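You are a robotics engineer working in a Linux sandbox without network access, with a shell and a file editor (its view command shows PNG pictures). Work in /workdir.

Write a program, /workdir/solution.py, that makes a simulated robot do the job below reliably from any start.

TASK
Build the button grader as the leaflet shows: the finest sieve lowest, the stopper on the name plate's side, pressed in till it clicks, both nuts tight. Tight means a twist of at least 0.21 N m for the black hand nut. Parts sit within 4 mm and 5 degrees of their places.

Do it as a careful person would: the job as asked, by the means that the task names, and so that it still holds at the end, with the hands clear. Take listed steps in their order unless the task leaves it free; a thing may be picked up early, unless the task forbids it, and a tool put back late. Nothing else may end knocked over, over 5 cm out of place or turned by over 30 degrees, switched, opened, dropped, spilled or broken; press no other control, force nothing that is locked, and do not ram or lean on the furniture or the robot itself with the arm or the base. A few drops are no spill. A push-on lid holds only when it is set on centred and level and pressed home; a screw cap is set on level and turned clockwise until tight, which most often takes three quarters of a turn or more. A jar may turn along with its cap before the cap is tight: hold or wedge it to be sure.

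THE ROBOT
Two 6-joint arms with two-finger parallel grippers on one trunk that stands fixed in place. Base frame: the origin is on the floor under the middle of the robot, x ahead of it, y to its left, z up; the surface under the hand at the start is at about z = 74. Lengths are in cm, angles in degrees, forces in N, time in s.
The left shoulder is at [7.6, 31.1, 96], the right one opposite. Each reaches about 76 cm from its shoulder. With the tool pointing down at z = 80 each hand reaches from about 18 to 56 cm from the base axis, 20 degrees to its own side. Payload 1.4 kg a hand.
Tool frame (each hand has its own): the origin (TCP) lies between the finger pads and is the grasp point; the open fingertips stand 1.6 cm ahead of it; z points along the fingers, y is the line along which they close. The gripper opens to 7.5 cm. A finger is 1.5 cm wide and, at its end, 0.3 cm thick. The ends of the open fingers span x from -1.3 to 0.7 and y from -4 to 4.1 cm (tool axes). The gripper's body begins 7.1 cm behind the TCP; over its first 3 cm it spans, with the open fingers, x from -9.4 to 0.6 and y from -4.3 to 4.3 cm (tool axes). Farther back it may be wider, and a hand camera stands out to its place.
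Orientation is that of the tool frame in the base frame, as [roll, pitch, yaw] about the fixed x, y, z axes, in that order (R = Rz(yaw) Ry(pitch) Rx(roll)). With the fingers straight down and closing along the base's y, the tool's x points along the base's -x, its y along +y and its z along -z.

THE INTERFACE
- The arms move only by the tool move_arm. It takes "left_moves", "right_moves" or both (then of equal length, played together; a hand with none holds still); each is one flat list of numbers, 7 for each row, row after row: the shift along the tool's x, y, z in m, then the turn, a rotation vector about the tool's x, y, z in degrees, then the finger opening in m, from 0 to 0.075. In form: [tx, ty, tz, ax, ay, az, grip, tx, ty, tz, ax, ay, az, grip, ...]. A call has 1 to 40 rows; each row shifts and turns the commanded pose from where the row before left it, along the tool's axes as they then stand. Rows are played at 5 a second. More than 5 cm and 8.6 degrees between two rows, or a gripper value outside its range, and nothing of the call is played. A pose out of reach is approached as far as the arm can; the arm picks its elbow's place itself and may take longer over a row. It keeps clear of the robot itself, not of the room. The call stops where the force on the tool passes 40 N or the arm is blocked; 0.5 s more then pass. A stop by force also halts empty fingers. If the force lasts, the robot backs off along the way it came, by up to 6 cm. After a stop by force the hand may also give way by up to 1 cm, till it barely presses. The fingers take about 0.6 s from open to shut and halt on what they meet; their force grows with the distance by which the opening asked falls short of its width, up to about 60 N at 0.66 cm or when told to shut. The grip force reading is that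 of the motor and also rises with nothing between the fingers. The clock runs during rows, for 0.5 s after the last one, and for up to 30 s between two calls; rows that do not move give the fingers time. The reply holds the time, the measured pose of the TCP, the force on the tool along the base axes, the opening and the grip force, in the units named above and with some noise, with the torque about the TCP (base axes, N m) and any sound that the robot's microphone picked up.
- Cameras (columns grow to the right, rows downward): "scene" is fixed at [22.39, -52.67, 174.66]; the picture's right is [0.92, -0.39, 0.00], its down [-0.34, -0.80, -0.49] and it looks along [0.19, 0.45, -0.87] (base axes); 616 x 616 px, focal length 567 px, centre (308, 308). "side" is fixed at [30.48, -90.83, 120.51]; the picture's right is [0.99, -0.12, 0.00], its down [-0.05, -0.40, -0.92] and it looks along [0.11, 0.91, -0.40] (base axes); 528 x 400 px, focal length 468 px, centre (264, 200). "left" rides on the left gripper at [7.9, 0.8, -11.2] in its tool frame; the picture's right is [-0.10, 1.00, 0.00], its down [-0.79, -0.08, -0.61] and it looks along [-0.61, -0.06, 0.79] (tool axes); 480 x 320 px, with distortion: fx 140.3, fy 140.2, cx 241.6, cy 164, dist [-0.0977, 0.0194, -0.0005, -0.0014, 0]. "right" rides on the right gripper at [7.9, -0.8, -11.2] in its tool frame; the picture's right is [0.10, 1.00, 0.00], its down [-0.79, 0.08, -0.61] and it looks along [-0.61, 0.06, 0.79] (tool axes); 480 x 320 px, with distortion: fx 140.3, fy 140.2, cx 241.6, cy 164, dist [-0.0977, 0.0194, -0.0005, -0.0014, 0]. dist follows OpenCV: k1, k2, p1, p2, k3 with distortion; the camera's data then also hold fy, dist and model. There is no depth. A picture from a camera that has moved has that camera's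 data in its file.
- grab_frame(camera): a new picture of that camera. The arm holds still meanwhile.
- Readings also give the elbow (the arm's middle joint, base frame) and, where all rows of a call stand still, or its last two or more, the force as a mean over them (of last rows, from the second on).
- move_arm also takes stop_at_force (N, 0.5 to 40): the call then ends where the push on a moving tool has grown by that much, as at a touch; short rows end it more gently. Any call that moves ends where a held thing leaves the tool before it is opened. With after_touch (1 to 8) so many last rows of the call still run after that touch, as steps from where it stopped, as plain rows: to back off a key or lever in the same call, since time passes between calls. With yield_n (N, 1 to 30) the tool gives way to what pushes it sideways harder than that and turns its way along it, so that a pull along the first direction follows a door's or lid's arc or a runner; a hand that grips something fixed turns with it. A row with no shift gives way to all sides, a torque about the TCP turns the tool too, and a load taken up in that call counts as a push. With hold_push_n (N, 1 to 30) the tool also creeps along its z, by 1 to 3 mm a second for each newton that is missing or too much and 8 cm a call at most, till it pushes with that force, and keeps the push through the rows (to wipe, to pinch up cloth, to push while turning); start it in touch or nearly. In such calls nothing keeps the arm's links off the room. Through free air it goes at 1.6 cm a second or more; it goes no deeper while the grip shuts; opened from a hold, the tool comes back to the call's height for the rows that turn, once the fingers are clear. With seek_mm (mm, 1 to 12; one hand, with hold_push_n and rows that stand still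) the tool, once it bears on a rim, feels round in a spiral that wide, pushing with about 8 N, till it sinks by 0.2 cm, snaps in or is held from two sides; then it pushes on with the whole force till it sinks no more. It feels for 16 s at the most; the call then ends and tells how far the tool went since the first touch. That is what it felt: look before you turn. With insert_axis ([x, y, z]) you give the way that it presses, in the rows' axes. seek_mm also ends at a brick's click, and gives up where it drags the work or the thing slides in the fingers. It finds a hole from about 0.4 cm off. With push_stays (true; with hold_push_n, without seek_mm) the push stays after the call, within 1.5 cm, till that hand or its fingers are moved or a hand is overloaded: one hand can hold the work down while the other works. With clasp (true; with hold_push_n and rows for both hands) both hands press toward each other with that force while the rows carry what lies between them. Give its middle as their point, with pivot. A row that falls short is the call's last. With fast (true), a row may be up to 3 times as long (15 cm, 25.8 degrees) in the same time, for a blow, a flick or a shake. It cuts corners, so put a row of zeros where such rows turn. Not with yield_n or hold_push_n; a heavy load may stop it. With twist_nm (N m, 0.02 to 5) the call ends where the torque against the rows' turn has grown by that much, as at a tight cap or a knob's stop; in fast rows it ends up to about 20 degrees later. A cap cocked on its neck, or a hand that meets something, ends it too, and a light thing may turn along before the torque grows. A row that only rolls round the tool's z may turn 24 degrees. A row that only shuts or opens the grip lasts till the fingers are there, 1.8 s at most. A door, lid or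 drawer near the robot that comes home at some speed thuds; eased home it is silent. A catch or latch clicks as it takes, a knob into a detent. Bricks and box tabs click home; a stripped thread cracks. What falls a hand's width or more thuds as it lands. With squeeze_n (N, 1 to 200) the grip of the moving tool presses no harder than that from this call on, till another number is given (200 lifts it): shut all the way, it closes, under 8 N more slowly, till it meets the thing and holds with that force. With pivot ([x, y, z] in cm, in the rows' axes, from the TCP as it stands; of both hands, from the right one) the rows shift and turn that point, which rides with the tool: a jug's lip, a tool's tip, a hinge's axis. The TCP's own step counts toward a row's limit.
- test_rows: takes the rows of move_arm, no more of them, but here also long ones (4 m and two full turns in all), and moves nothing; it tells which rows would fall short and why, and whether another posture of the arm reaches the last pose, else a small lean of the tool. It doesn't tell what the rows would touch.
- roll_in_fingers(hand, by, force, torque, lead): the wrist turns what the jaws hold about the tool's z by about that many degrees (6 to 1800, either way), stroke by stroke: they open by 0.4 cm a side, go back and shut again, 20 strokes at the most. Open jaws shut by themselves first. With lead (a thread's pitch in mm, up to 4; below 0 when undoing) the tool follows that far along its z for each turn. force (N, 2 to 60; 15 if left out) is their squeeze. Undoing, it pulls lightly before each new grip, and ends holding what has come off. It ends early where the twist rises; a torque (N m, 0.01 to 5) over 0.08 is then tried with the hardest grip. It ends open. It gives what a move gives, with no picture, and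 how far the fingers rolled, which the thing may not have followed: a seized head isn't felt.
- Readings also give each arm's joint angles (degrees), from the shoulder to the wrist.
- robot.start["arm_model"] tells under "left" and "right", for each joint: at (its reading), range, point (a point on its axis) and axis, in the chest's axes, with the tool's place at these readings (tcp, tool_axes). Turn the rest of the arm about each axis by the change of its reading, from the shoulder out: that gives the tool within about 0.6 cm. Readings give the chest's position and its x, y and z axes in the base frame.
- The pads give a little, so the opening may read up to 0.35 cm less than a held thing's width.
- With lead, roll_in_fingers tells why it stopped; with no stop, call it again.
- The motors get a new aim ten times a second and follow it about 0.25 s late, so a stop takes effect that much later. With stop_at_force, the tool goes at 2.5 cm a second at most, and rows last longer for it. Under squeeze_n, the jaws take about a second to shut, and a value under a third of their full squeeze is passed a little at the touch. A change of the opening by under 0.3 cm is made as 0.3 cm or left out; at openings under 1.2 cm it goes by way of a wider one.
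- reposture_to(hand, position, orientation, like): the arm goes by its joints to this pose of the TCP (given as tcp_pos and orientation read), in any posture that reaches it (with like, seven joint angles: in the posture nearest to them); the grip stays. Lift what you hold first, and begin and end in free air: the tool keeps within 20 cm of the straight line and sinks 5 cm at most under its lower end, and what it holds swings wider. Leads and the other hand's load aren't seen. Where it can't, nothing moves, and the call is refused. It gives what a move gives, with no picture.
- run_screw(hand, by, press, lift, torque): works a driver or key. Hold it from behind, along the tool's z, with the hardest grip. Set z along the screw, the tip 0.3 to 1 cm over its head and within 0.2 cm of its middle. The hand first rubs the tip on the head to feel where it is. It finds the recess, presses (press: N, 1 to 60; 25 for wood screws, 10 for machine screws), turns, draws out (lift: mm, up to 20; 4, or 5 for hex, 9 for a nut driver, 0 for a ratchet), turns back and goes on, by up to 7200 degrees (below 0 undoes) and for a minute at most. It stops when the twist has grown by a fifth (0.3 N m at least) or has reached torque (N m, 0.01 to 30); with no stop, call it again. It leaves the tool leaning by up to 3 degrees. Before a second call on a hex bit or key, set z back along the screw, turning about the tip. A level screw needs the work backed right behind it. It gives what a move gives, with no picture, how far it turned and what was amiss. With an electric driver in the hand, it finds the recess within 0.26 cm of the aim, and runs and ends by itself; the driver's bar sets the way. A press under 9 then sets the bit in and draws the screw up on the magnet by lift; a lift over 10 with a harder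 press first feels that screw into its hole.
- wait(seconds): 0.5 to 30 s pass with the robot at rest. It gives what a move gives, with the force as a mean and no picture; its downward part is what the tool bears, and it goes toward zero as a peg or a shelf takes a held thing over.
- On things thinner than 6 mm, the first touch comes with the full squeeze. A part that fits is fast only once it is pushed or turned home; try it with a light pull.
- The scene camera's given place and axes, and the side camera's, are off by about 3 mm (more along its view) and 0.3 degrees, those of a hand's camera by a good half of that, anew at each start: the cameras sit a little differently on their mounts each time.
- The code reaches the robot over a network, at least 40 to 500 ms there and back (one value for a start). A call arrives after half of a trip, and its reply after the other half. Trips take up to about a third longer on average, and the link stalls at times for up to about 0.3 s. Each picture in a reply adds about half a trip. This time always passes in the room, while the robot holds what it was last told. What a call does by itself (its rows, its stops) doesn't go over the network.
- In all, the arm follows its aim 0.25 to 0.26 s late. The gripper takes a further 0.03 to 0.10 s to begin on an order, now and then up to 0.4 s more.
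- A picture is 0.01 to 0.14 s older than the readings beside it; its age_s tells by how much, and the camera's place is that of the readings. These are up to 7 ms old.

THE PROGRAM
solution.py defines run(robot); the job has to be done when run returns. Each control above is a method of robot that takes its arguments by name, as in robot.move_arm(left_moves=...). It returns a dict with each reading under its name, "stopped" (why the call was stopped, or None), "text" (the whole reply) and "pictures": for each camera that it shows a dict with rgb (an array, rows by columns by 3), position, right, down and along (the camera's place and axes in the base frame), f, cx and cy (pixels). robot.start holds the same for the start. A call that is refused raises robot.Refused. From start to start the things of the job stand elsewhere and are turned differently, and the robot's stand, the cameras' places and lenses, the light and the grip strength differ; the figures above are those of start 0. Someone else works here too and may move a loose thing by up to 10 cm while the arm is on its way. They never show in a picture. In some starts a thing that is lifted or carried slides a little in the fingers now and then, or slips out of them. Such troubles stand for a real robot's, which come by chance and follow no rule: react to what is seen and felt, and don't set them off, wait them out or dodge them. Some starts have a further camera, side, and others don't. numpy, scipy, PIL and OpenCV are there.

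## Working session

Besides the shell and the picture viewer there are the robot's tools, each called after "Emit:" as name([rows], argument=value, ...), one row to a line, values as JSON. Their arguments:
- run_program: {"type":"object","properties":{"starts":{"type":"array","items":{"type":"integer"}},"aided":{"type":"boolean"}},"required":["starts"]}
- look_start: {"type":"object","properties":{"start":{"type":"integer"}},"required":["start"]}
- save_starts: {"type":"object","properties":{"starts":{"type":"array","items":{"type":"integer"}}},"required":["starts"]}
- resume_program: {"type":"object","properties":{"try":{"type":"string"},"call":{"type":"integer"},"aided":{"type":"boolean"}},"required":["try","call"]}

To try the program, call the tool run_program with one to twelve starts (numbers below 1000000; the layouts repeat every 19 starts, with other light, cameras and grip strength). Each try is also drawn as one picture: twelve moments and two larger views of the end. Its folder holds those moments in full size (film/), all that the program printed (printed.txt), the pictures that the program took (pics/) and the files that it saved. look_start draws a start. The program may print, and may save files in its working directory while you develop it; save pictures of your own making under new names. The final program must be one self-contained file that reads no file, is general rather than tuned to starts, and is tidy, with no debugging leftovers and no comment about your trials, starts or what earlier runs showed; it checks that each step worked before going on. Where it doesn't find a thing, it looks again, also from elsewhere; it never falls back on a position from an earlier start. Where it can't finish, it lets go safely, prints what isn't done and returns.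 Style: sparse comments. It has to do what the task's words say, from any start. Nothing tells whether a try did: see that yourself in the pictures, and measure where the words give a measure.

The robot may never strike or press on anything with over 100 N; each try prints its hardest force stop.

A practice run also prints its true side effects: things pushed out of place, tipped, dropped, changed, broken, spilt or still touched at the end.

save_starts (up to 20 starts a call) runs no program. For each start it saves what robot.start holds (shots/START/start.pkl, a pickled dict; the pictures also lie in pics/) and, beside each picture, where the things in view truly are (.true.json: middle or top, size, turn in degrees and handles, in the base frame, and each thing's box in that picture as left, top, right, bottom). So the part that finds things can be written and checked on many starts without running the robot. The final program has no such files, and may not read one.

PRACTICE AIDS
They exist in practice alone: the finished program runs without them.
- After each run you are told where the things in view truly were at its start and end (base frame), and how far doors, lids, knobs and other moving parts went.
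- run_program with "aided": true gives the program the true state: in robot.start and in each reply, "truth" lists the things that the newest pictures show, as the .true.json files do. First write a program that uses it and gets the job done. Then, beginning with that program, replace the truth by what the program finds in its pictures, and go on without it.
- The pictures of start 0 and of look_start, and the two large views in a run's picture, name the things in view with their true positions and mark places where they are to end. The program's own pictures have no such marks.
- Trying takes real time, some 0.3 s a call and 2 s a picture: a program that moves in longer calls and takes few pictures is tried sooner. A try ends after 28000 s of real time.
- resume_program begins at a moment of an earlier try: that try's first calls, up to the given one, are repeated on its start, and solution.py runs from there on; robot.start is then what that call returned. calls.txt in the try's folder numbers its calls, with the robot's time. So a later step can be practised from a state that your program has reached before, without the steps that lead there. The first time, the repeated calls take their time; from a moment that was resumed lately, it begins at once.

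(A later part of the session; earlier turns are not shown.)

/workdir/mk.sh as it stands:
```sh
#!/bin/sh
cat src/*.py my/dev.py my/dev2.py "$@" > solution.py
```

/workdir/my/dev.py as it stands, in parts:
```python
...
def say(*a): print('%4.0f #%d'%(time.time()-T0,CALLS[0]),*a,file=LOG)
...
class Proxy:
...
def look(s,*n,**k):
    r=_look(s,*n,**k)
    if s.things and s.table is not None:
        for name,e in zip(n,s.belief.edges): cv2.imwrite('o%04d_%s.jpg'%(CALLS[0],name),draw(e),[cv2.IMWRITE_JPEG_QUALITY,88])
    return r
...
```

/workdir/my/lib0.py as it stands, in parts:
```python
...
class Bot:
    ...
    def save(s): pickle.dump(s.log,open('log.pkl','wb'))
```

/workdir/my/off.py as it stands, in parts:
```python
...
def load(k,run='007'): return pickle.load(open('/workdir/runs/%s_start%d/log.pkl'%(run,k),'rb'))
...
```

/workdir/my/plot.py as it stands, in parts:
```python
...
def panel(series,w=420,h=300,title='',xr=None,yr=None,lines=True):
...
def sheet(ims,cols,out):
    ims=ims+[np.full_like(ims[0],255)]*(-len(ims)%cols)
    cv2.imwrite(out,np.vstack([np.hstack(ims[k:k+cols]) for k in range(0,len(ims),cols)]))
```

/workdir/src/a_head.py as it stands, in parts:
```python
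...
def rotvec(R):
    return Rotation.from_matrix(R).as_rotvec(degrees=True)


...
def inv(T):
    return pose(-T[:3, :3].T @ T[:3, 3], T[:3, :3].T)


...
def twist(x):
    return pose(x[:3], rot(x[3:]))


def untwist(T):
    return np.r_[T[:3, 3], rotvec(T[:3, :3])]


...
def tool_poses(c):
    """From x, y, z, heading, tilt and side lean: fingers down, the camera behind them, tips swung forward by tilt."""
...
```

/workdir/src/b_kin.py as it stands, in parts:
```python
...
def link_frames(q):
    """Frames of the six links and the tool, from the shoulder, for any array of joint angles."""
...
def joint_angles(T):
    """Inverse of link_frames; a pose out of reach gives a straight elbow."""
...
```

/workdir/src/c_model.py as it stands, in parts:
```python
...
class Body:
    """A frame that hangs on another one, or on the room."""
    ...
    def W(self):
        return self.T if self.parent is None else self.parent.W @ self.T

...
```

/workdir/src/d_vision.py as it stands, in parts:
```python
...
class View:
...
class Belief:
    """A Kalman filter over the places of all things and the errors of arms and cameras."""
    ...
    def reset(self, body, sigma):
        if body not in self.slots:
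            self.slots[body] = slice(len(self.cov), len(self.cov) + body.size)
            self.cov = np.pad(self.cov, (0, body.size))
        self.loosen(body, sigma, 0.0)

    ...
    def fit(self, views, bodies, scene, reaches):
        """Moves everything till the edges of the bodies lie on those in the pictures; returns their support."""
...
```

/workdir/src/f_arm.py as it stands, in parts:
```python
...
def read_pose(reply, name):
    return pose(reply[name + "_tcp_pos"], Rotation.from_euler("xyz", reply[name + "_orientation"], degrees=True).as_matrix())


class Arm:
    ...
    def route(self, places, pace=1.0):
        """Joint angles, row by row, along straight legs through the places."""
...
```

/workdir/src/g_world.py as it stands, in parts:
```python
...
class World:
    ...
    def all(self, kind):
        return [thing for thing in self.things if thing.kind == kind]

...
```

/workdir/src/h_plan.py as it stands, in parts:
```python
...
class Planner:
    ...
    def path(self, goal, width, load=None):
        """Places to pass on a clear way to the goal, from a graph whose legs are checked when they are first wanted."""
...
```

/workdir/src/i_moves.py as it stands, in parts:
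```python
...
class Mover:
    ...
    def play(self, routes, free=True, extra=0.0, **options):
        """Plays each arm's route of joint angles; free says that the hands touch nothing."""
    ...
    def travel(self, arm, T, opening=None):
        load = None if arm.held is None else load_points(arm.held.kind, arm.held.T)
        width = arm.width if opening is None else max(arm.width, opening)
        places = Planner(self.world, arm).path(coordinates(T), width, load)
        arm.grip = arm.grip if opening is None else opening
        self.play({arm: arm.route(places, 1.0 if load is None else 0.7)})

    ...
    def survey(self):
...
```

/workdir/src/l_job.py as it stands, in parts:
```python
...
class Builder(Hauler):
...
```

View /workdir/my/p.png

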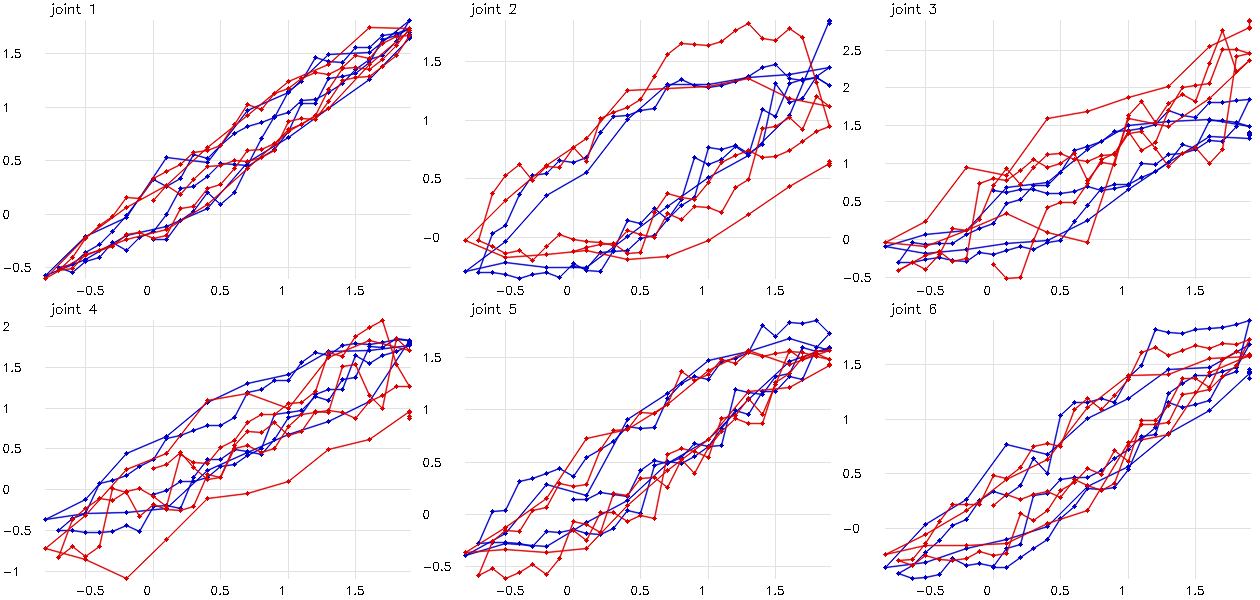

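```bash
cd /workdir && python3 - <<'EOF'
import sys;sys.path.insert(0,'my')
from plot import *
from off import *
d=np.load('runs/018_start7/steps.npz');ims=[]
for n in ('near','far'):
    L=d[n][:94];C=link_frames(L[:,:6])[-1];M=link_frames(L[:,6:12])[-1]
    e=np.array([np.r_[m[:3,3]-c[:3,3],rotvec(m[:3,:3]@c[:3,:3].T)] for c,m in zip(C,M)])
    ims.append(panel([(np.arange(94),e[:,j]) for j in range(3)],640,330,n+' xyz err'))
    ims.append(panel([(np.arange(94),e[:,j]) for j in range(3,6)],640,330,n+' rot err'))
    ims.append(panel([(np.arange(94),L[:,6+j]-L[:,j]) for j in (0,4,5)],640,330,n+' joints 1 5 6'))
    ims.append(panel([(np.arange(94),L[:,6+j]-L[:,j]) for j in (1,2,3)],640,330,n+' joints 2 3 4'))
    print(np.diff(L[:12,12]))
sheet(ims,2,'my/p.png')
EOF
```

```text
[0.8 0.9 0.8 0.8 0.9 0.8 0.9 0.8 0.9 0.8 0.8]
[0.8 0.9 0.8 0.9 0.8 0.9 0.8 0.9 0.8 1.2 0.8]
```

View /workdir/my/p.png

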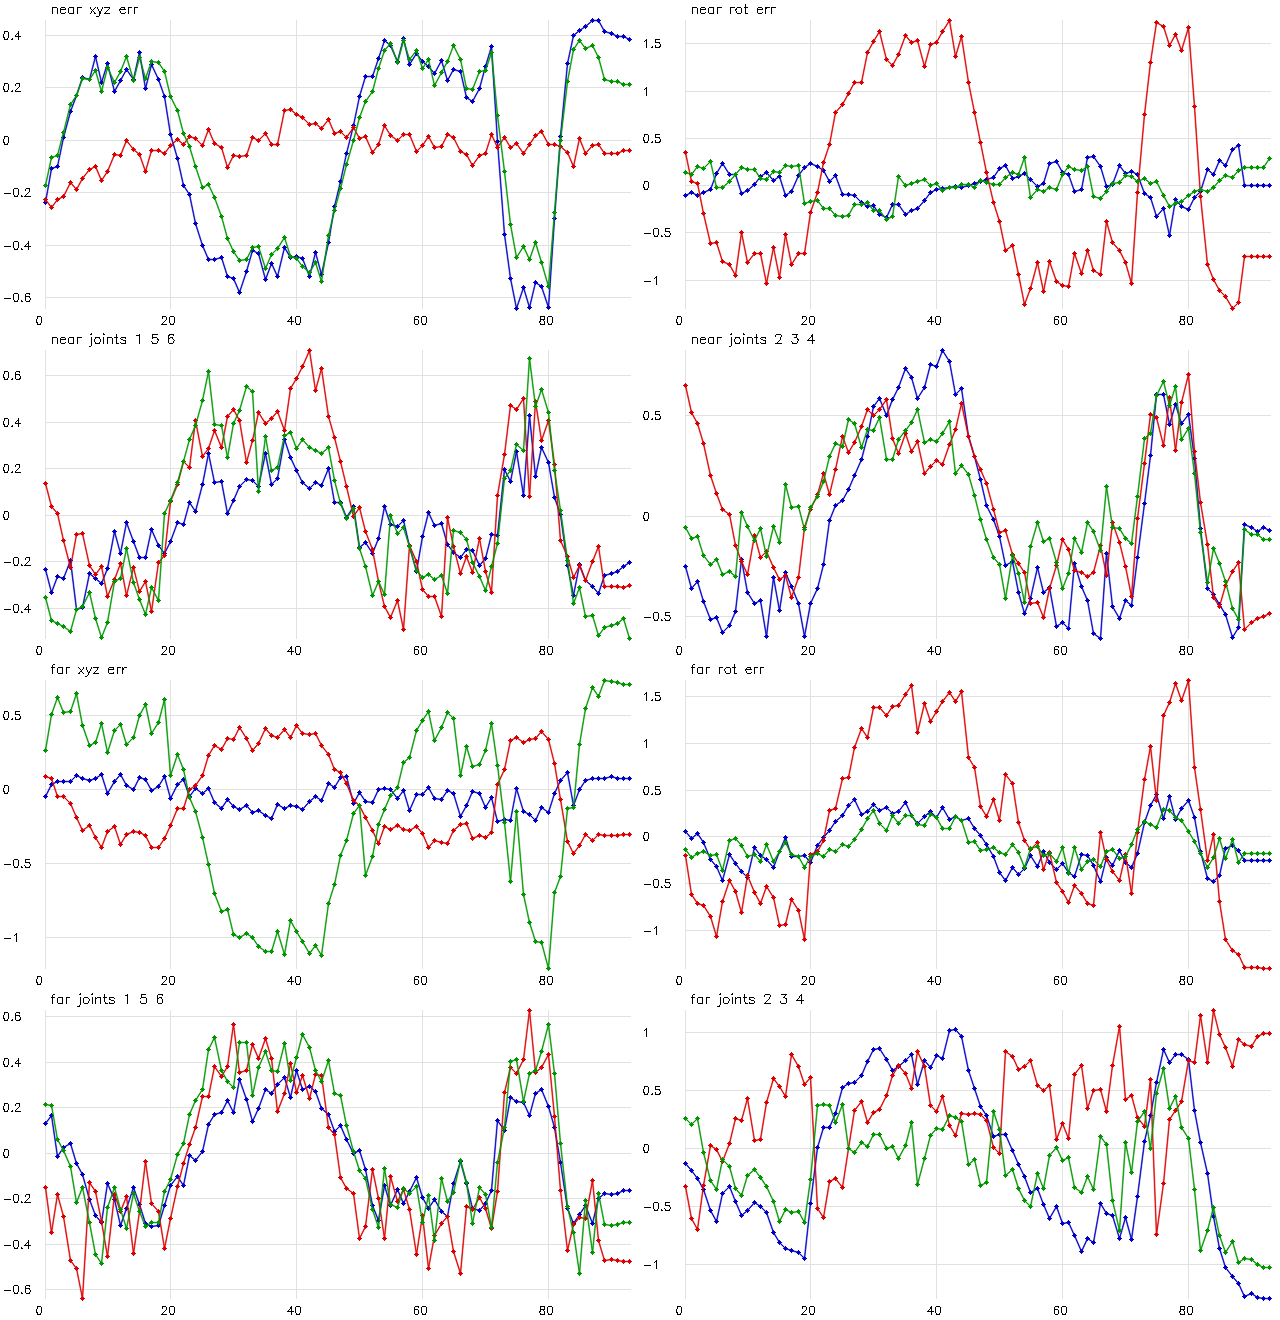

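```bash
cd /workdir && cat > my/e7.py <<'EOF'
def run(robot):
    m=Builder(Proxy(robot));out={}
    arm=m.arms['left'];m.survey();w=m.world
    def go(q,n=1,still=1,see=True):
        rows=[];q0=joint_angles(inv(arm.origin)@arm.command)
        for k in range(n):
            T=arm.origin@link_frames(q0+(q-q0)*(k+1)/n)[-1];s=untwist(inv(arm.command)@T);rows.append([*s[:3]/100,*s[3:],.075]);arm.command=T
        rows+=[[0]*6+[.075]]*still
        r=m.robot.move_arm(left_moves=np.ravel(rows).tolist())
        P=read_pose(r,'left');V=np.zeros(6)
        if see:
            pic=m.robot.grab_frame(camera='left')['pictures']['left']
            cam=Body(K@P@C);b=Belief();b.reset(cam,[.3]*3+[.5]*3);b.fit([View(pic,cam)],w.things,w.things+[Body(cam.W@inv(C),shape=arm.hand.shape)],(4,2.5,2.5))
            V=untwist(inv(P)@inv(K)@cam.W@inv(C))
        return np.r_[q,joint_angles(inv(arm.origin)@P),r['left_joint angles'],V]
    y=w.all('yellow')[0].W[:3,3]
    m.travel(arm,tool_poses((y[0]-4,y[1],81,0,20,0)));w.look('left');w.look('left')
    K=arm.hand.W@inv(read_pose(m.reply,'left'));C=arm.camera.T
    q=joint_angles(inv(arm.origin)@arm.command);L=[]
    for d,cnt in ((.1,20),(-.1,26),(0,3),(.001,10),(.01,10),(0,3)):
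        for k in range(cnt):
            q=q+d;L.append(go(q,1,0))
    np.save('steps.npy',np.array(L));say(m.reply['text'])
EOF
./mk.sh my/e7.py
```

```text
(no output)
```

Emit:
run_program(starts=[7], aided=true)

```text
start 7: the program crashed; ended at 80 s after 35 calls; force stops 0; side effects: none; picture: runs/019_start7/film.png
truly, at the start (base frame, cm): grader base middle [53.4, 6.1, 86.4], turned -95.0 degrees; white catch pan middle [74.3, 44.9, 75.5], turned -162.0 degrees; red sieve middle [45.9, -27.4, 75.5], turned -113.0 degrees; yellow sieve middle [42.8, 28.0, 75.5], turned -88.0 degrees; green sieve middle [71.6, -32.3, 75.5], turned 110.0 degrees; blue sieve middle [45.1, 47.7, 75.5], turned -3.0 degrees; black sieve middle [35.7, -8.0, 75.5], turned -30.0 degrees; wooden lid middle [58.7, 31.8, 75.5], turned -92.0 degrees; cross bar middle [31.7, 22.8, 74.6], turned -97.0 degrees; rubber buffer middle [43.4, -45.6, 74.5], turned 180.0 degrees; rubber buffer middle [64.2, -18.0, 74.5], turned 89.0 degrees; orange stopper middle [38.5, 13.2, 75.1], turned -122.0 degrees; black hand nut middle [33.4, 5.9, 74.8], turned 8.0 degrees; black hand nut middle [57.3, -32.1, 74.8], turned 16.0 degrees
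truly, at the end (base frame, cm): grader base middle [53.4, 6.1, 86.4], turned -95.0 degrees; white catch pan middle [74.3, 44.9, 75.5], turned -162.0 degrees; red sieve middle [45.9, -27.4, 75.5], turned -113.0 degrees; yellow sieve middle [42.8, 28.0, 75.5], turned -88.0 degrees; green sieve middle [71.6, -32.3, 75.5], turned 110.0 degrees; blue sieve middle [45.1, 47.7, 75.5], turned -3.0 degrees; black sieve middle [35.7, -8.0, 75.5], turned -30.0 degrees; wooden lid middle [58.7, 31.8, 75.5], turned -92.0 degrees; cross bar middle [31.7, 22.8, 74.6], turned -97.0 degrees; rubber buffer middle [43.4, -45.6, 74.5], turned 180.0 degrees; rubber buffer middle [64.2, -18.0, 74.5], turned 89.0 degrees; orange stopper middle [38.5, 13.2, 75.1], turned -122.0 degrees; black hand nut middle [33.4, 5.9, 74.8], turned 8.0 degrees; black hand nut middle [57.3, -32.1, 74.8], turned 16.0 degrees
Traceback (most recent call last):
  File "solution.py", line 1720, in run
    q=q+d;L.append(go(q,1,0))
                   ~~^^^^^^^
  File "solution.py", line 1711, in go
    cam=Body(K@P@C);b=Belief();b.reset(cam,[.3]*3+[.5]*3);b.fit([View(pic,cam)],w.things,w.things+[Body(cam.W@inv(C),shape=arm.hand.shape)],(4,2.5,2.5))
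                                                          ~~~~~^^^^^^^^^^^^^^^^^^^^^^^^^^^^^^^^^^^^^^^^^^^^^^^^^^^^^^^^^^^^^^^^^^^^^^^^^^^^^^^^^^^^^^^^^
  File "solution.py", line 545, in fit
    soften = trust * np.linalg.inv(np.eye(6) + A @ motions[body] @ slack @ motions[body].T)
                                                   ~~~~~~~^^^^^^
KeyError: <<run_path>.Body object at 0x7fcc1178d9f0>
```

```bash
cd /workdir && sed -i 's/b.reset(cam,\[.3\]\*3+\[.5\]\*3);/b.reset(cam,[.3]*3+[.5]*3);[b.reset(t,np.full(6,1e-5)) for t in w.things];/' my/e7.py && ./mk.sh my/e7.py
```

```text
(no output)
```

Emit:
run_program(starts=[7], aided=true)

```text
start 7: the program ran to its end; ended at 180 s after 177 calls; force stops 0; side effects: none; picture: runs/020_start7/film.png
truly, at the start (base frame, cm): grader base middle [53.4, 6.1, 86.4], turned -95.0 degrees; white catch pan middle [74.3, 44.9, 75.5], turned -162.0 degrees; red sieve middle [45.9, -27.4, 75.5], turned -113.0 degrees; yellow sieve middle [42.8, 28.0, 75.5], turned -88.0 degrees; green sieve middle [71.6, -32.3, 75.5], turned 110.0 degrees; blue sieve middle [45.1, 47.7, 75.5], turned -3.0 degrees; black sieve middle [35.7, -8.0, 75.5], turned -30.0 degrees; wooden lid middle [58.7, 31.8, 75.5], turned -92.0 degrees; cross bar middle [31.7, 22.8, 74.6], turned -97.0 degrees; rubber buffer middle [43.4, -45.6, 74.5], turned 180.0 degrees; rubber buffer middle [64.2, -18.0, 74.5], turned 89.0 degrees; orange stopper middle [38.5, 13.2, 75.1], turned -122.0 degrees; black hand nut middle [33.4, 5.9, 74.8], turned 8.0 degrees; black hand nut middle [57.3, -32.1, 74.8], turned 16.0 degrees
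truly, at the end (base frame, cm): grader base middle [53.4, 6.1, 86.4], turned -95.0 degrees; white catch pan middle [74.3, 44.9, 75.5], turned -162.0 degrees; red sieve middle [45.9, -27.4, 75.5], turned -113.0 degrees; yellow sieve middle [42.8, 28.0, 75.5], turned -88.0 degrees; green sieve middle [71.6, -32.3, 75.5], turned 110.0 degrees; blue sieve middle [45.1, 47.7, 75.5], turned -3.0 degrees; black sieve middle [35.7, -8.0, 75.5], turned -30.0 degrees; wooden lid middle [58.7, 31.8, 75.5], turned -92.0 degrees; cross bar middle [31.7, 22.8, 74.6], turned -97.0 degrees; rubber buffer middle [43.4, -45.6, 74.5], turned 180.0 degrees; rubber buffer middle [64.2, -18.0, 74.5], turned 89.0 degrees; orange stopper middle [38.5, 13.2, 75.1], turned -122.0 degrees; black hand nut middle [33.4, 5.9, 74.8], turned 8.0 degrees; black hand nut middle [57.3, -32.1, 74.8], turned 16.0 degrees
```

```bash
cd /workdir && tail -20 runs/020_start7/log.txt | cut -c1-200; python3 - <<'EOF'
import sys;sys.path.insert(0,'my')
from plot import *
from off import *
L=np.load('runs/020_start7/steps.npy');ims=[];x=np.arange(len(L))
C=link_frames(L[:,:6])[-1];M=link_frames(L[:,6:12])[-1]
V=np.array([m@twist(v) for m,v in zip(M,L[:,18:])]);qv=joint_angles(V);qv-=(qv-L[:,6:12]).mean(0)
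for j in range(6):
    ims.append(panel([(x,L[:,6+j]-L[:,j]),(x,L[:,12+j]-L[:,j]-np.mean(L[:,12+j]-L[:,6+j])),(x,qv[:,j]-L[:,j])],640,300,'joint %d - command: pose reading (blue), joint reading (red), vision (green)'%(j+1)))
ims.append(panel([(x,L[:,18+j]) for j in range(3)],640,300,'vision - reading xyz'))
ims.append(panel([(x,L[:,21+j]) for j in range(3)],640,300,'vision - reading rot'))
sheet(ims,2,'my/p.png')
EOF
```

```text
 120 #177 clock: 76.6
left_tcp_pos: [39.16, 28.14, 81.31]
left_orientation: [175.0, 23.9, 173.3]
left_contact_force: [-3.8, 1.0, 0.3]
left_torque: [0.05, 0.11, -0.03]
left_gripper_width: 7.5
left_grasp_force: 0.0
left_joint angles: [5.6, 14.2, 0.0, 130.7, 11.1, 94.5, -0.9]
left_elbow: [14.39, 29.21, 121.61]
right_tcp_pos: [23.88, -41.35, 100.05]
right_orientation: [178.1, 6.5, 176.8]
right_contact_force: [1.0, -1.1, 1.0]
right_torque: [-0.05, -0.03, -0.01]
right_gripper_width: 7.5
right_grasp_force: 0.2
right_joint angles: [-30.6, -8.9, 0.0, 107.3, 76.8, 85.3, -27.3]
right_elbow: [4.21, -28.9, 122.1]
left joints allow a turn about the tool's z of: [120.0, -120.0]
chest position: [0.0, -0.0, 95.99]
chest axes: [[1.0, 0.0, 0.0], [0.0, 1.0, 0.0], [0.0, 0.0, 1.0]]Traceback (most recent call last):
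  File "<stdin>", line 6, in <module>
  File "/workdir/src/a_head.py", line 54, in twist
    return pose(x[:3], rot(x[3:]))
                       ~~~^^^^^^^
  File "/workdir/src/a_head.py", line 26, in rot
    return cv2.Rodrigues(np.radians(np.asarray(vector, float)))[0]
           ~~~~~~~~~~~~~^^^^^^^^^^^^^^^^^^^^^^^^^^^^^^^^^^^^^^^
cv2.error: OpenCV(4.12.0) /io/opencv/modules/calib3d/src/calibration_base.cpp:131: error: (-2:Unspecified error) in function 'void cv::Rodrigues(cv::InputArray, cv::OutputArray, cv::OutputArray)'
> Input matrix must be 1x3 or 3x1 for a rotation vector, or 3x3 for a rotation matrix:
>     '((srcSz == Size(3, 1) || srcSz == Size(1, 3)) && srccn == 1) || (srcSz == Size(1, 1) && srccn == 3) || (srcSz == Size(3, 3) && srccn == 1)'
> where
>     'srcSz' is [1 x 4]
```

View /workdir/my/p.png

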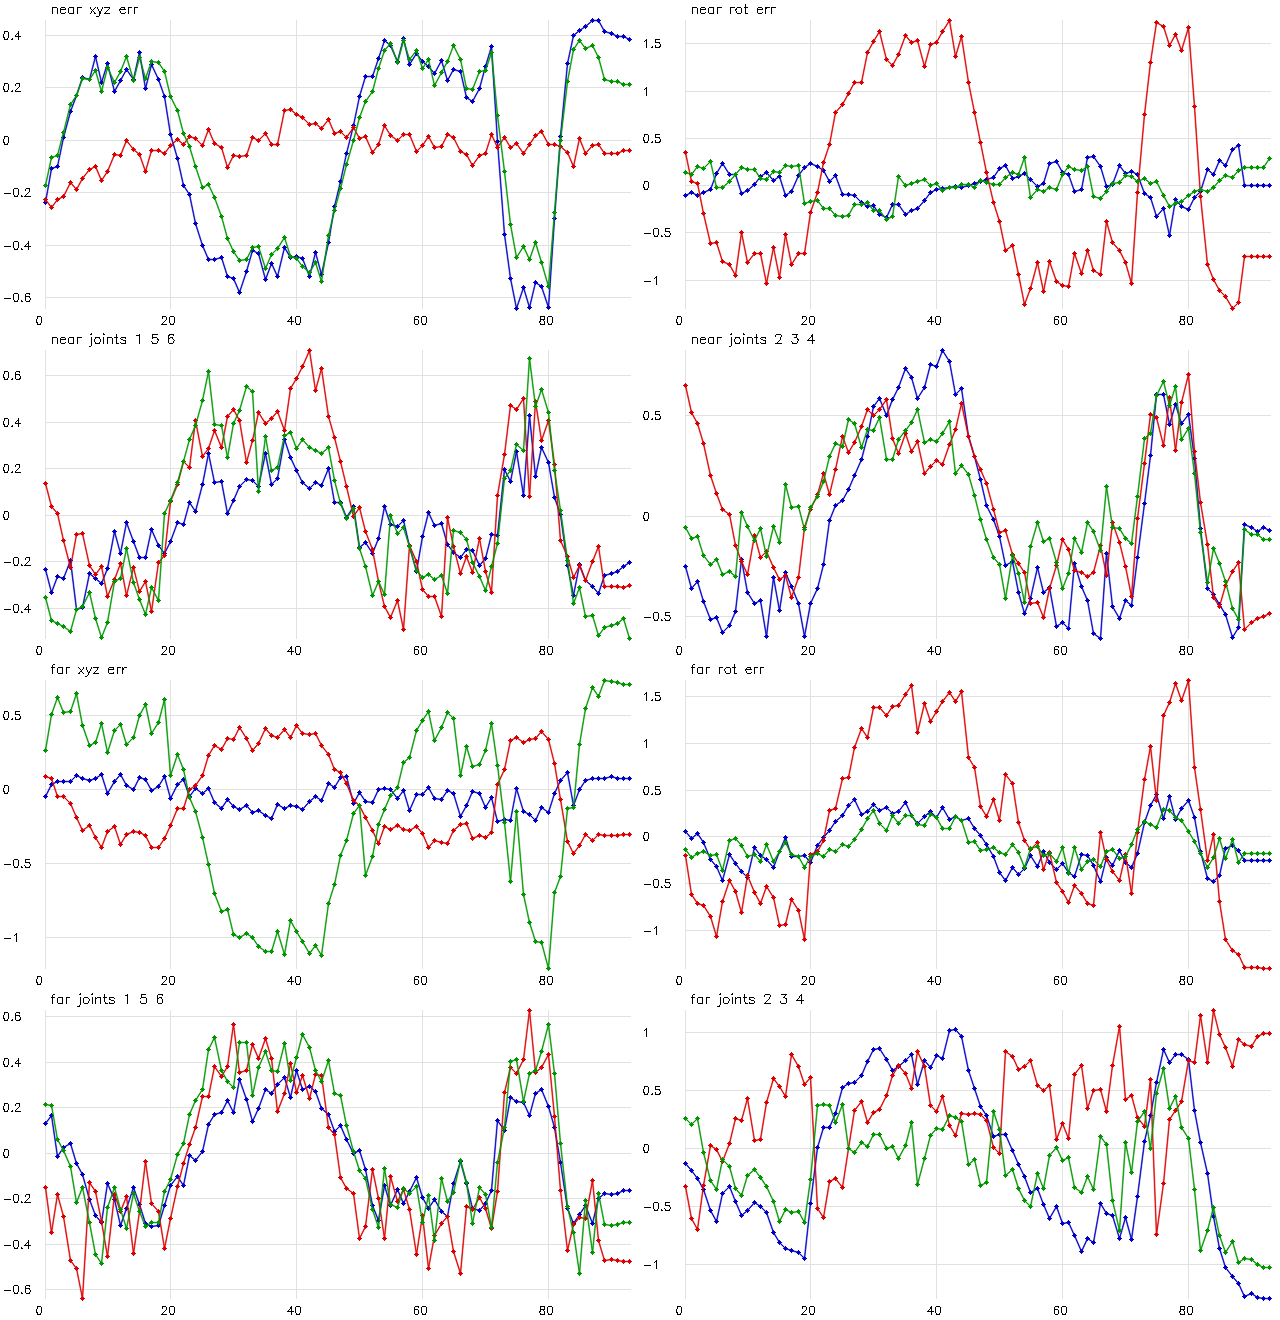

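```bash
cd /workdir && python3 - <<'EOF'
import sys;sys.path.insert(0,'my')
from plot import *
from off import *
L=np.load('runs/020_start7/steps.npy');L=np.delete(L,14,1);ims=[];x=np.arange(len(L))
print(L[0],L[19])
for j in range(6): L[:,12+j]*=np.sign(np.corrcoef(L[:,12+j],L[:,6+j])[0,1])
C=link_frames(L[:,:6])[-1];M=link_frames(L[:,6:12])[-1]
V=np.array([m@twist(v) for m,v in zip(M,L[:,18:])]);qv=joint_angles(V);qv-=(qv-L[:,6:12]).mean(0)
for j in range(6):
    ims.append(panel([(x,L[:,6+j]-L[:,j]),(x,L[:,12+j]-L[:,j]-np.mean(L[:,12+j]-L[:,6+j])),(x,qv[:,j]-L[:,j])],600,250,'joint %d - command: pose reading (blue), joint reading (red), vision (green)'%(j+1)))
ims.append(panel([(x,L[:,18+j]) for j in range(3)],600,250,'vision - reading xyz'))
ims.append(panel([(x,L[:,21+j]) for j in range(3)],600,250,'vision - reading rot'))
sheet(ims,2,'my/p2.png')
EOF
```

```text
[ -5.9   14.75 130.02  11.01   4.95   0.69  -5.68  14.28 130.65  10.99   4.68   0.93   5.7   14.3  130.7   10.9   94.6   -1.     0.04   0.03   0.05  -0.11   0.04   0.08] [ -4.    16.65 131.92  12.91   6.85   2.59  -4.23  16.29 131.47  12.53   6.61   2.54   4.2   16.3  131.5   12.5   96.6   -2.5   -0.3    0.07   0.02  -0.3   -0.47   0.01]
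```

View /workdir/my/p2.png

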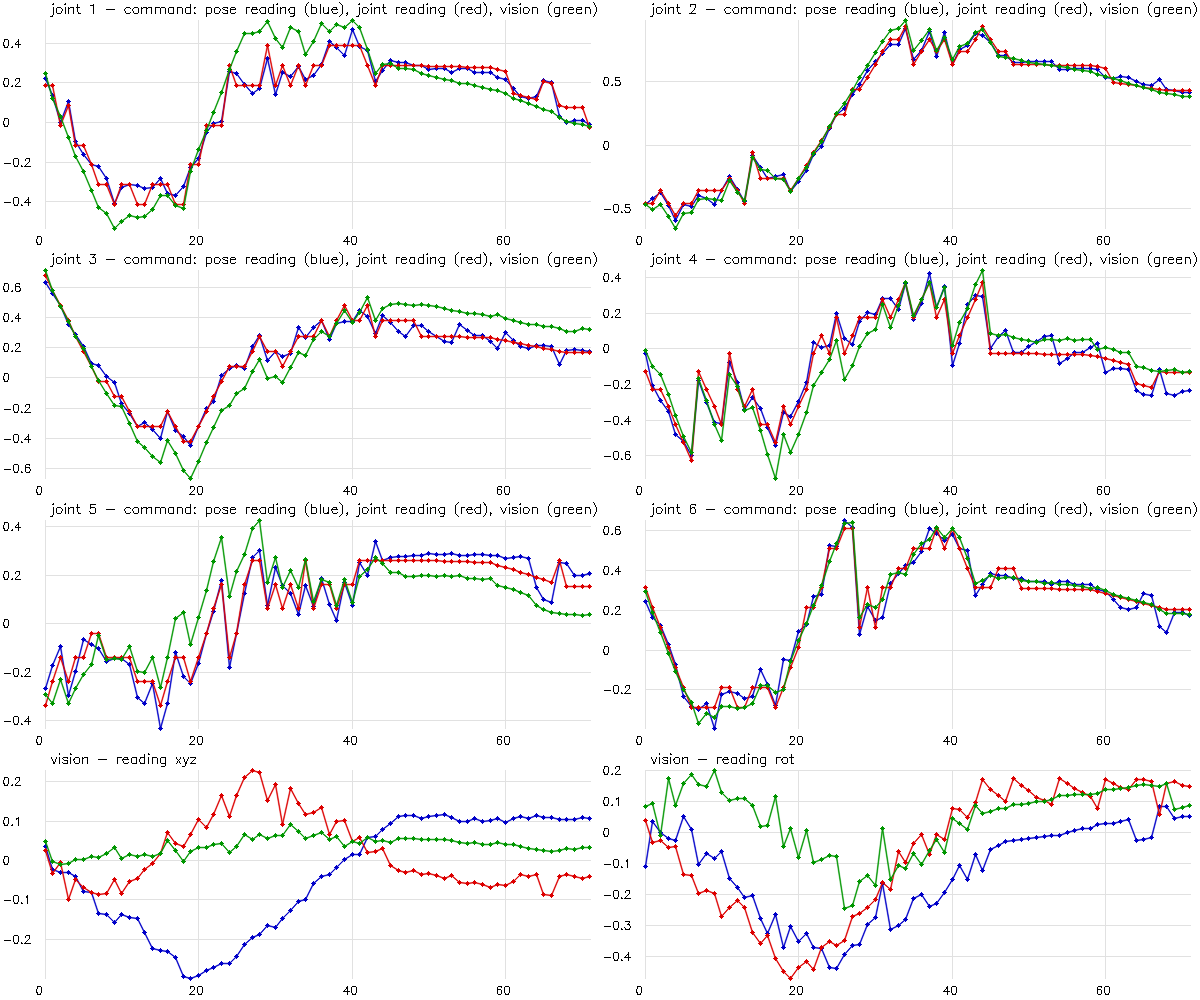

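```bash
cd /workdir && cat > my/e8.py <<'EOF'
def run(robot):
    m=Builder(Proxy(robot));out={}
    arm=m.arms['left']
    def go(*qs):
        rows=[]
        for q in qs:
            T=arm.origin@link_frames(q)[-1];s=untwist(inv(arm.command)@T);rows.append([*s[:3]/100,*s[3:],.075]);arm.command=T
        r=m.robot.move_arm(left_moves=np.ravel(rows).tolist())
        return np.r_[qs[0],joint_angles(inv(arm.origin)@read_pose(r,'left'))]
    m.play({arm:arm.route([np.array((50,25,90,-10,25,0),float)])})
    q=arm.linkage.q.copy();bias=np.array([0,-.05,-.1,-.1,0,0]);q=go(q+bias)[6:];E=np.eye(6)
    for j in range(6):
        L=[];c=q+bias
        for d,cnt in ((.05,30),(-.05,45)):
            for k in range(cnt):
                c=c+d*E[j];L.append(go(c))
        out['ramp%d'%j]=np.array(L);q=L[-1][6:];L=[go(q+bias)];q=L[-1][6:]
        for A in np.repeat(np.arange(.3,1.5,.12),2):
            for s in (1,-1):
                c=q+bias;L.append(go(c+s*A*E[j],c));q=L[-1][6:]
        out['pulse%d'%j]=np.array(L)
    np.savez('steps.npz',**out)
EOF
./mk.sh my/e8.py
```

```text
(no output)
```

Emit:
run_program(starts=[7], aided=true)

```text
start 7: the program ran to its end; ended at 648 s after 698 calls; force stops 0; side effects: none; picture: runs/021_start7/film.png
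truly, at the start (base frame, cm): grader base middle [53.4, 6.1, 86.4], turned -95.0 degrees; white catch pan middle [74.3, 44.9, 75.5], turned -162.0 degrees; red sieve middle [45.9, -27.4, 75.5], turned -113.0 degrees; yellow sieve middle [42.8, 28.0, 75.5], turned -88.0 degrees; green sieve middle [71.6, -32.3, 75.5], turned 110.0 degrees; blue sieve middle [45.1, 47.7, 75.5], turned -3.0 degrees; black sieve middle [35.7, -8.0, 75.5], turned -30.0 degrees; wooden lid middle [58.7, 31.8, 75.5], turned -92.0 degrees; cross bar middle [31.7, 22.8, 74.6], turned -97.0 degrees; rubber buffer middle [43.4, -45.6, 74.5], turned 180.0 degrees; rubber buffer middle [64.2, -18.0, 74.5], turned 89.0 degrees; orange stopper middle [38.5, 13.2, 75.1], turned -122.0 degrees; black hand nut middle [33.4, 5.9, 74.8], turned 8.0 degrees; black hand nut middle [57.3, -32.1, 74.8], turned 16.0 degrees
truly, at the end (base frame, cm): grader base middle [53.4, 6.1, 86.4], turned -95.0 degrees; white catch pan middle [74.3, 44.9, 75.5], turned -162.0 degrees; red sieve middle [45.9, -27.4, 75.5], turned -113.0 degrees; yellow sieve middle [42.8, 28.0, 75.5], turned -88.0 degrees; green sieve middle [71.6, -32.3, 75.5], turned 110.0 degrees; blue sieve middle [45.1, 47.7, 75.5], turned -3.0 degrees; black sieve middle [35.7, -8.0, 75.5], turned -30.0 degrees; wooden lid middle [58.7, 31.8, 75.5], turned -92.0 degrees; cross bar middle [31.7, 22.8, 74.6], turned -97.0 degrees; rubber buffer middle [43.4, -45.6, 74.5], turned 180.0 degrees; rubber buffer middle [64.2, -18.0, 74.5], turned 89.0 degrees; orange stopper middle [38.5, 13.2, 75.1], turned -122.0 degrees; black hand nut middle [33.4, 5.9, 74.8], turned 8.0 degrees; black hand nut middle [57.3, -32.1, 74.8], turned 16.0 degrees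; leaflet middle [81.1, 7.7, 87.3], turned -76.0 degrees
```

```bash
cd /workdir && python3 - <<'EOF'
import sys;sys.path.insert(0,'my')
from plot import *
np.set_printoptions(precision=2,suppress=True,linewidth=200)
d=np.load('runs/021_start7/steps.npz');ims=[]
for j in range(6):
    L=d['ramp%d'%j];x=np.arange(len(L))
    ims.append(panel([(x,L[:,6+k]-L[0,6+k]) for k in range(6)]+[(x[[0,29,74]],L[[0,29,74],j]-L[0,6+j])],400,280,'ramp joint %d'%(j+1)))
for j in range(6):
    L=d['pulse%d'%j];A=L[1:,j]-L[:-1,6+j];D=np.diff(L[:,6:],axis=0)
    ims.append(panel([(A,D[:,k]) for k in range(6)],400,280,'pulse joint %d'%(j+1),lines=False))
sheet(ims,3,'my/p2.png')
EOF
```

```text
(no output)
```

View /workdir/my/p2.png

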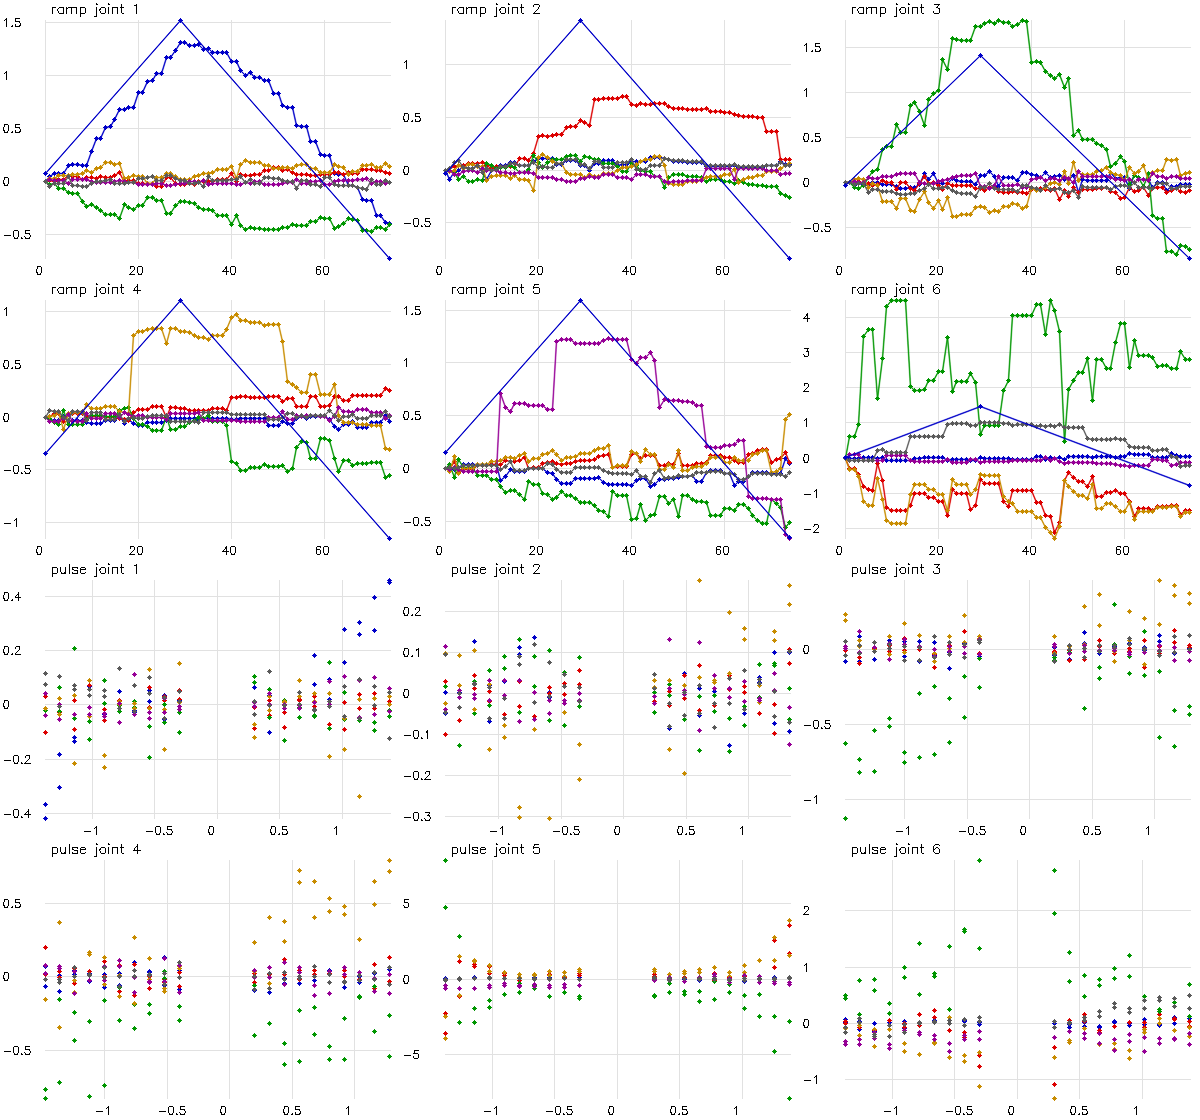

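```bash
cd /workdir && cat > my/e9.py <<'EOF'
def run(robot):
    m=Builder(Proxy(robot));out={}
    arm=m.arms['left'];say(robot.start['left_orientation'],robot.start['right_orientation'])
    arm.command[:3,:3]=np.diag([-1,1,-1.])
    def go(*qs):
        rows=[]
        for q in qs:
            T=arm.origin@link_frames(q)[-1];s=untwist(inv(arm.command)@T);rows.append([*s[:3]/100,*s[3:],.075]);arm.command=T
        r=m.robot.move_arm(left_moves=np.ravel(rows).tolist())
        return np.r_[qs[-1],joint_angles(inv(arm.origin)@read_pose(r,'left')),np.delete(r['left_joint angles'],2)*(-1,1,1,1,1,-1)-(0,0,0,0,90,0)]
    m.play({arm:arm.route([np.array((55,25,88,-10,35,0),float)])})
    c=joint_angles(inv(arm.origin)@arm.command);E=np.eye(6)
    out['zero']=[go(c) for k in range(10)]
    out['tiny']=[go(c+.05*E[5]*(k%2)) for k in range(20)]
    def line(a,b,n,still): return go(*[a+(b-a)*(k+1)/n for k in range(n)],*[b]*still)
    for name,d,n in (('all2_4',np.full(6,2.),4),('all2_1',np.full(6,1.5),1),('all2_12',np.full(6,2.),12),('j2',3*E[1],5),('j3',3*E[2],5),('mix',np.array([2,3,-3,3,-3,3.]),3)):
        L=[]
        for k in range(8): L+=[line(c,c+d,n,1),line(c+d,c,n,1)]
        out[name]=L
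    np.savez('steps.npz',**out)
EOF
./mk.sh my/e9.py
```

```text
(no output)
```

Emit:
run_program(starts=[7], aided=true)

```text
start 7: the program ran to its end; ended at 208 s after 127 calls; force stops 0; side effects: none; picture: runs/022_start7/film.png
truly, at the start (base frame, cm): grader base middle [53.4, 6.1, 86.4], turned -95.0 degrees; white catch pan middle [74.3, 44.9, 75.5], turned -162.0 degrees; red sieve middle [45.9, -27.4, 75.5], turned -113.0 degrees; yellow sieve middle [42.8, 28.0, 75.5], turned -88.0 degrees; green sieve middle [71.6, -32.3, 75.5], turned 110.0 degrees; blue sieve middle [45.1, 47.7, 75.5], turned -3.0 degrees; black sieve middle [35.7, -8.0, 75.5], turned -30.0 degrees; wooden lid middle [58.7, 31.8, 75.5], turned -92.0 degrees; cross bar middle [31.7, 22.8, 74.6], turned -97.0 degrees; rubber buffer middle [43.4, -45.6, 74.5], turned 180.0 degrees; rubber buffer middle [64.2, -18.0, 74.5], turned 89.0 degrees; orange stopper middle [38.5, 13.2, 75.1], turned -122.0 degrees; black hand nut middle [33.4, 5.9, 74.8], turned 8.0 degrees; black hand nut middle [57.3, -32.1, 74.8], turned 16.0 degrees
truly, at the end (base frame, cm): grader base middle [53.4, 6.1, 86.4], turned -95.0 degrees; white catch pan middle [74.3, 44.9, 75.5], turned -162.0 degrees; red sieve middle [45.9, -27.4, 75.5], turned -113.0 degrees; yellow sieve middle [42.8, 28.0, 75.5], turned -88.0 degrees; green sieve middle [71.6, -32.3, 75.5], turned 110.0 degrees; blue sieve middle [45.1, 47.7, 75.5], turned -3.0 degrees; black sieve middle [35.7, -8.0, 75.5], turned -30.0 degrees; wooden lid middle [58.7, 31.8, 75.5], turned -92.0 degrees; cross bar middle [31.7, 22.8, 74.6], turned -97.0 degrees; rubber buffer middle [43.4, -45.6, 74.5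], turned 180.0 degrees; rubber buffer middle [64.2, -18.0, 74.5], turned 89.0 degrees; orange stopper middle [38.5, 13.2, 75.1], turned -122.0 degrees; black hand nut middle [33.4, 5.9, 74.8], turned 8.0 degrees; black hand nut middle [57.3, -32.1, 74.8], turned 16.0 degrees; leaflet middle [81.1, 7.7, 87.3], turned -76.0 degrees
```

```bash
cd /workdir && head -3 runs/022_start7/log.txt; python3 - <<'EOF'
import sys;sys.path.insert(0,'my')
from off import *
d=np.load('runs/022_start7/steps.npz')
print(d['zero'][0,:6])
for n in ('zero','tiny'):
    print(n)
    for r in d[n][:12]: print(r[6:12]-d[n][0,:6],r[12:]-d[n][0,:6])
for n in list(d)[2:]:
    L=d[n];P=link_frames(L[:,6:12])[-1][:,:3,3]
    for s in (0,1):
        l=(L[:,:6]-L[:,12:])[2+s::2];print('%-8s'%n,l.mean(0),l.std(0),'pose-ik sd',(L[:,:6]-L[:,6:12])[2+s::2].std(0),'xyz',P[2+s::2].std(0))
EOF
```

```text
   0 #0 [-179.3, 0.2, 179.6] [179.8, 0.2, -179.9]
[-4.86 31.5  92.25 20.83 -3.31  4.31]
zero
[-0.29 -0.36  0.48  0.16 -0.42 -0.59] [-0.34 -0.4   0.55  0.07 -0.39 -0.61]
[-0.28 -0.35  0.44  0.19 -0.42 -0.59] [-0.34 -0.4   0.55  0.07 -0.39 -0.61]
[-0.27 -0.39  0.56  0.02 -0.43 -0.58] [-0.24 -0.4   0.45  0.07 -0.39 -0.61]
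[-0.27 -0.39  0.56  0.02 -0.43 -0.58] [-0.24 -0.4   0.45  0.07 -0.39 -0.61]
[-0.27 -0.38  0.51  0.05 -0.44 -0.58] [-0.24 -0.4   0.45  0.07 -0.39 -0.61]
[-0.25 -0.36  0.48  0.07 -0.44 -0.56] [-0.24 -0.4   0.45  0.07 -0.39 -0.61]
[-0.25 -0.36  0.48  0.07 -0.44 -0.56] [-0.24 -0.4   0.45  0.07 -0.39 -0.61]
[-0.25 -0.35  0.44  0.1  -0.44 -0.56] [-0.24 -0.3   0.45  0.07 -0.39 -0.61]
[-0.25 -0.35  0.44  0.1  -0.44 -0.56] [-0.24 -0.3   0.45  0.07 -0.39 -0.61]
[-0.24 -0.36  0.43  0.12 -0.45 -0.55] [-0.24 -0.3   0.45  0.07 -0.39 -0.61]
tiny
[-0.24 -0.34  0.38  0.15 -0.45 -0.55] [-0.24 -0.3   0.45  0.07 -0.39 -0.61]
[-0.16 -0.3   0.34 -0.24 -0.6  -0.26] [-0.14 -0.3   0.35 -0.23 -0.59 -0.31]
[-0.19 -0.29  0.3  -0.22 -0.52 -0.37] [-0.24 -0.3   0.35 -0.23 -0.49 -0.31]
[-0.19 -0.29  0.3  -0.22 -0.52 -0.37] [-0.24 -0.3   0.35 -0.23 -0.49 -0.31]
[-0.17 -0.29  0.31 -0.22 -0.53 -0.36] [-0.24 -0.3   0.35 -0.23 -0.49 -0.31]
[-0.17 -0.29  0.31 -0.22 -0.53 -0.36] [-0.24 -0.3   0.35 -0.23 -0.49 -0.31]
[-0.17 -0.27  0.27 -0.21 -0.53 -0.36] [-0.14 -0.3   0.35 -0.23 -0.49 -0.31]
[-0.17 -0.27  0.27 -0.21 -0.53 -0.36] [-0.14 -0.3   0.35 -0.33 -0.49 -0.31]
[-0.16 -0.27  0.28 -0.21 -0.54 -0.35] [-0.14 -0.3   0.35 -0.33 -0.59 -0.31]
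[-0.16 -0.25  0.24 -0.19 -0.54 -0.34] [-0.14 -0.3   0.35 -0.33 -0.59 -0.31]
[-0.16 -0.25  0.24 -0.19 -0.54 -0.34] [-0.14 -0.3   0.35 -0.33 -0.59 -0.31]
[-0.16 -0.25  0.24 -0.19 -0.54 -0.34] [-0.14 -0.3   0.35 -0.33 -0.59 -0.31]
all2_4   [0.37 0.47 0.35 1.06 1.02 0.41] [0.07 0.1  0.31 0.28 0.07 0.09] pose-ik sd [0.07 0.11 0.3  0.29 0.07 0.11] xyz [0.14 0.06 0.15]
all2_4   [-0.22 -1.23 -0.73  0.01  0.35 -0.36] [0.05 0.13 0.17 0.1  0.13 0.07] pose-ik sd [0.07 0.12 0.16 0.1  0.16 0.08] xyz [0.05 0.06 0.09]
all2_1   [0.42 0.29 0.2  1.06 1.13 0.41] [0.11 0.16 0.07 0.18 0.09 0.11] pose-ik sd [0.13 0.15 0.09 0.22 0.1  0.11] xyz [0.07 0.09 0.12]
all2_1   [-0.39 -1.1  -0.95  0.23  0.43 -0.32] [0.14 0.15 0.12 0.2  0.15 0.09] pose-ik sd [0.13 0.17 0.15 0.27 0.13 0.09] xyz [0.07 0.11 0.14]
all2_12  [ 0.32 -0.04  0.7   0.97  1.08  0.38] [0.06 0.19 0.27 0.21 0.17 0.07] pose-ik sd [0.06 0.22 0.31 0.25 0.16 0.09] xyz [0.12 0.03 0.06]
all2_12  [-0.26 -1.63 -0.18  0.33  0.45 -0.23] [0.05 0.22 0.22 0.16 0.13 0.09] pose-ik sd [0.06 0.21 0.24 0.14 0.12 0.1 ] xyz [0.14 0.05 0.13]
j2       [-0.09 -0.6   0.62  0.74  0.72 -0.02] [0.05 0.16 0.2  0.11 0.05 0.05] pose-ik sd [0.05 0.16 0.16 0.12 0.05 0.04] xyz [0.08 0.05 0.09]
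j2       [-0.1  -2.27  0.79  0.5   0.66 -0.09] [0.05 0.2  0.14 0.05 0.05 0.  ] pose-ik sd [0.03 0.21 0.16 0.07 0.05 0.02] xyz [0.06 0.04 0.13]
j3       [-0.03 -1.79  1.57  0.38  0.79  0.01] [0.05 0.12 0.31 0.09 0.   0.  ] pose-ik sd [0.05 0.13 0.3  0.1  0.05 0.04] xyz [0.14 0.04 0.09]
j3       [-0.08 -1.67  0.52  0.36  0.69 -0.06] [0.06 0.15 0.19 0.14 0.   0.05] pose-ik sd [0.05 0.14 0.16 0.11 0.03 0.04] xyz [0.06 0.04 0.14]
mix      [ 0.22 -0.37  0.56  0.81  0.42  0.42] [0.08 0.17 0.2  0.28 0.1  0.12] pose-ik sd [0.08 0.17 0.21 0.28 0.12 0.14] xyz [0.04 0.05 0.1 ]
mix      [-0.29 -2.31  1.87 -0.56  1.08 -0.41] [0.09 0.15 0.23 0.26 0.12 0.08] pose-ik sd [0.06 0.14 0.24 0.24 0.12 0.1 ] xyz [0.06 0.04 0.08]
```

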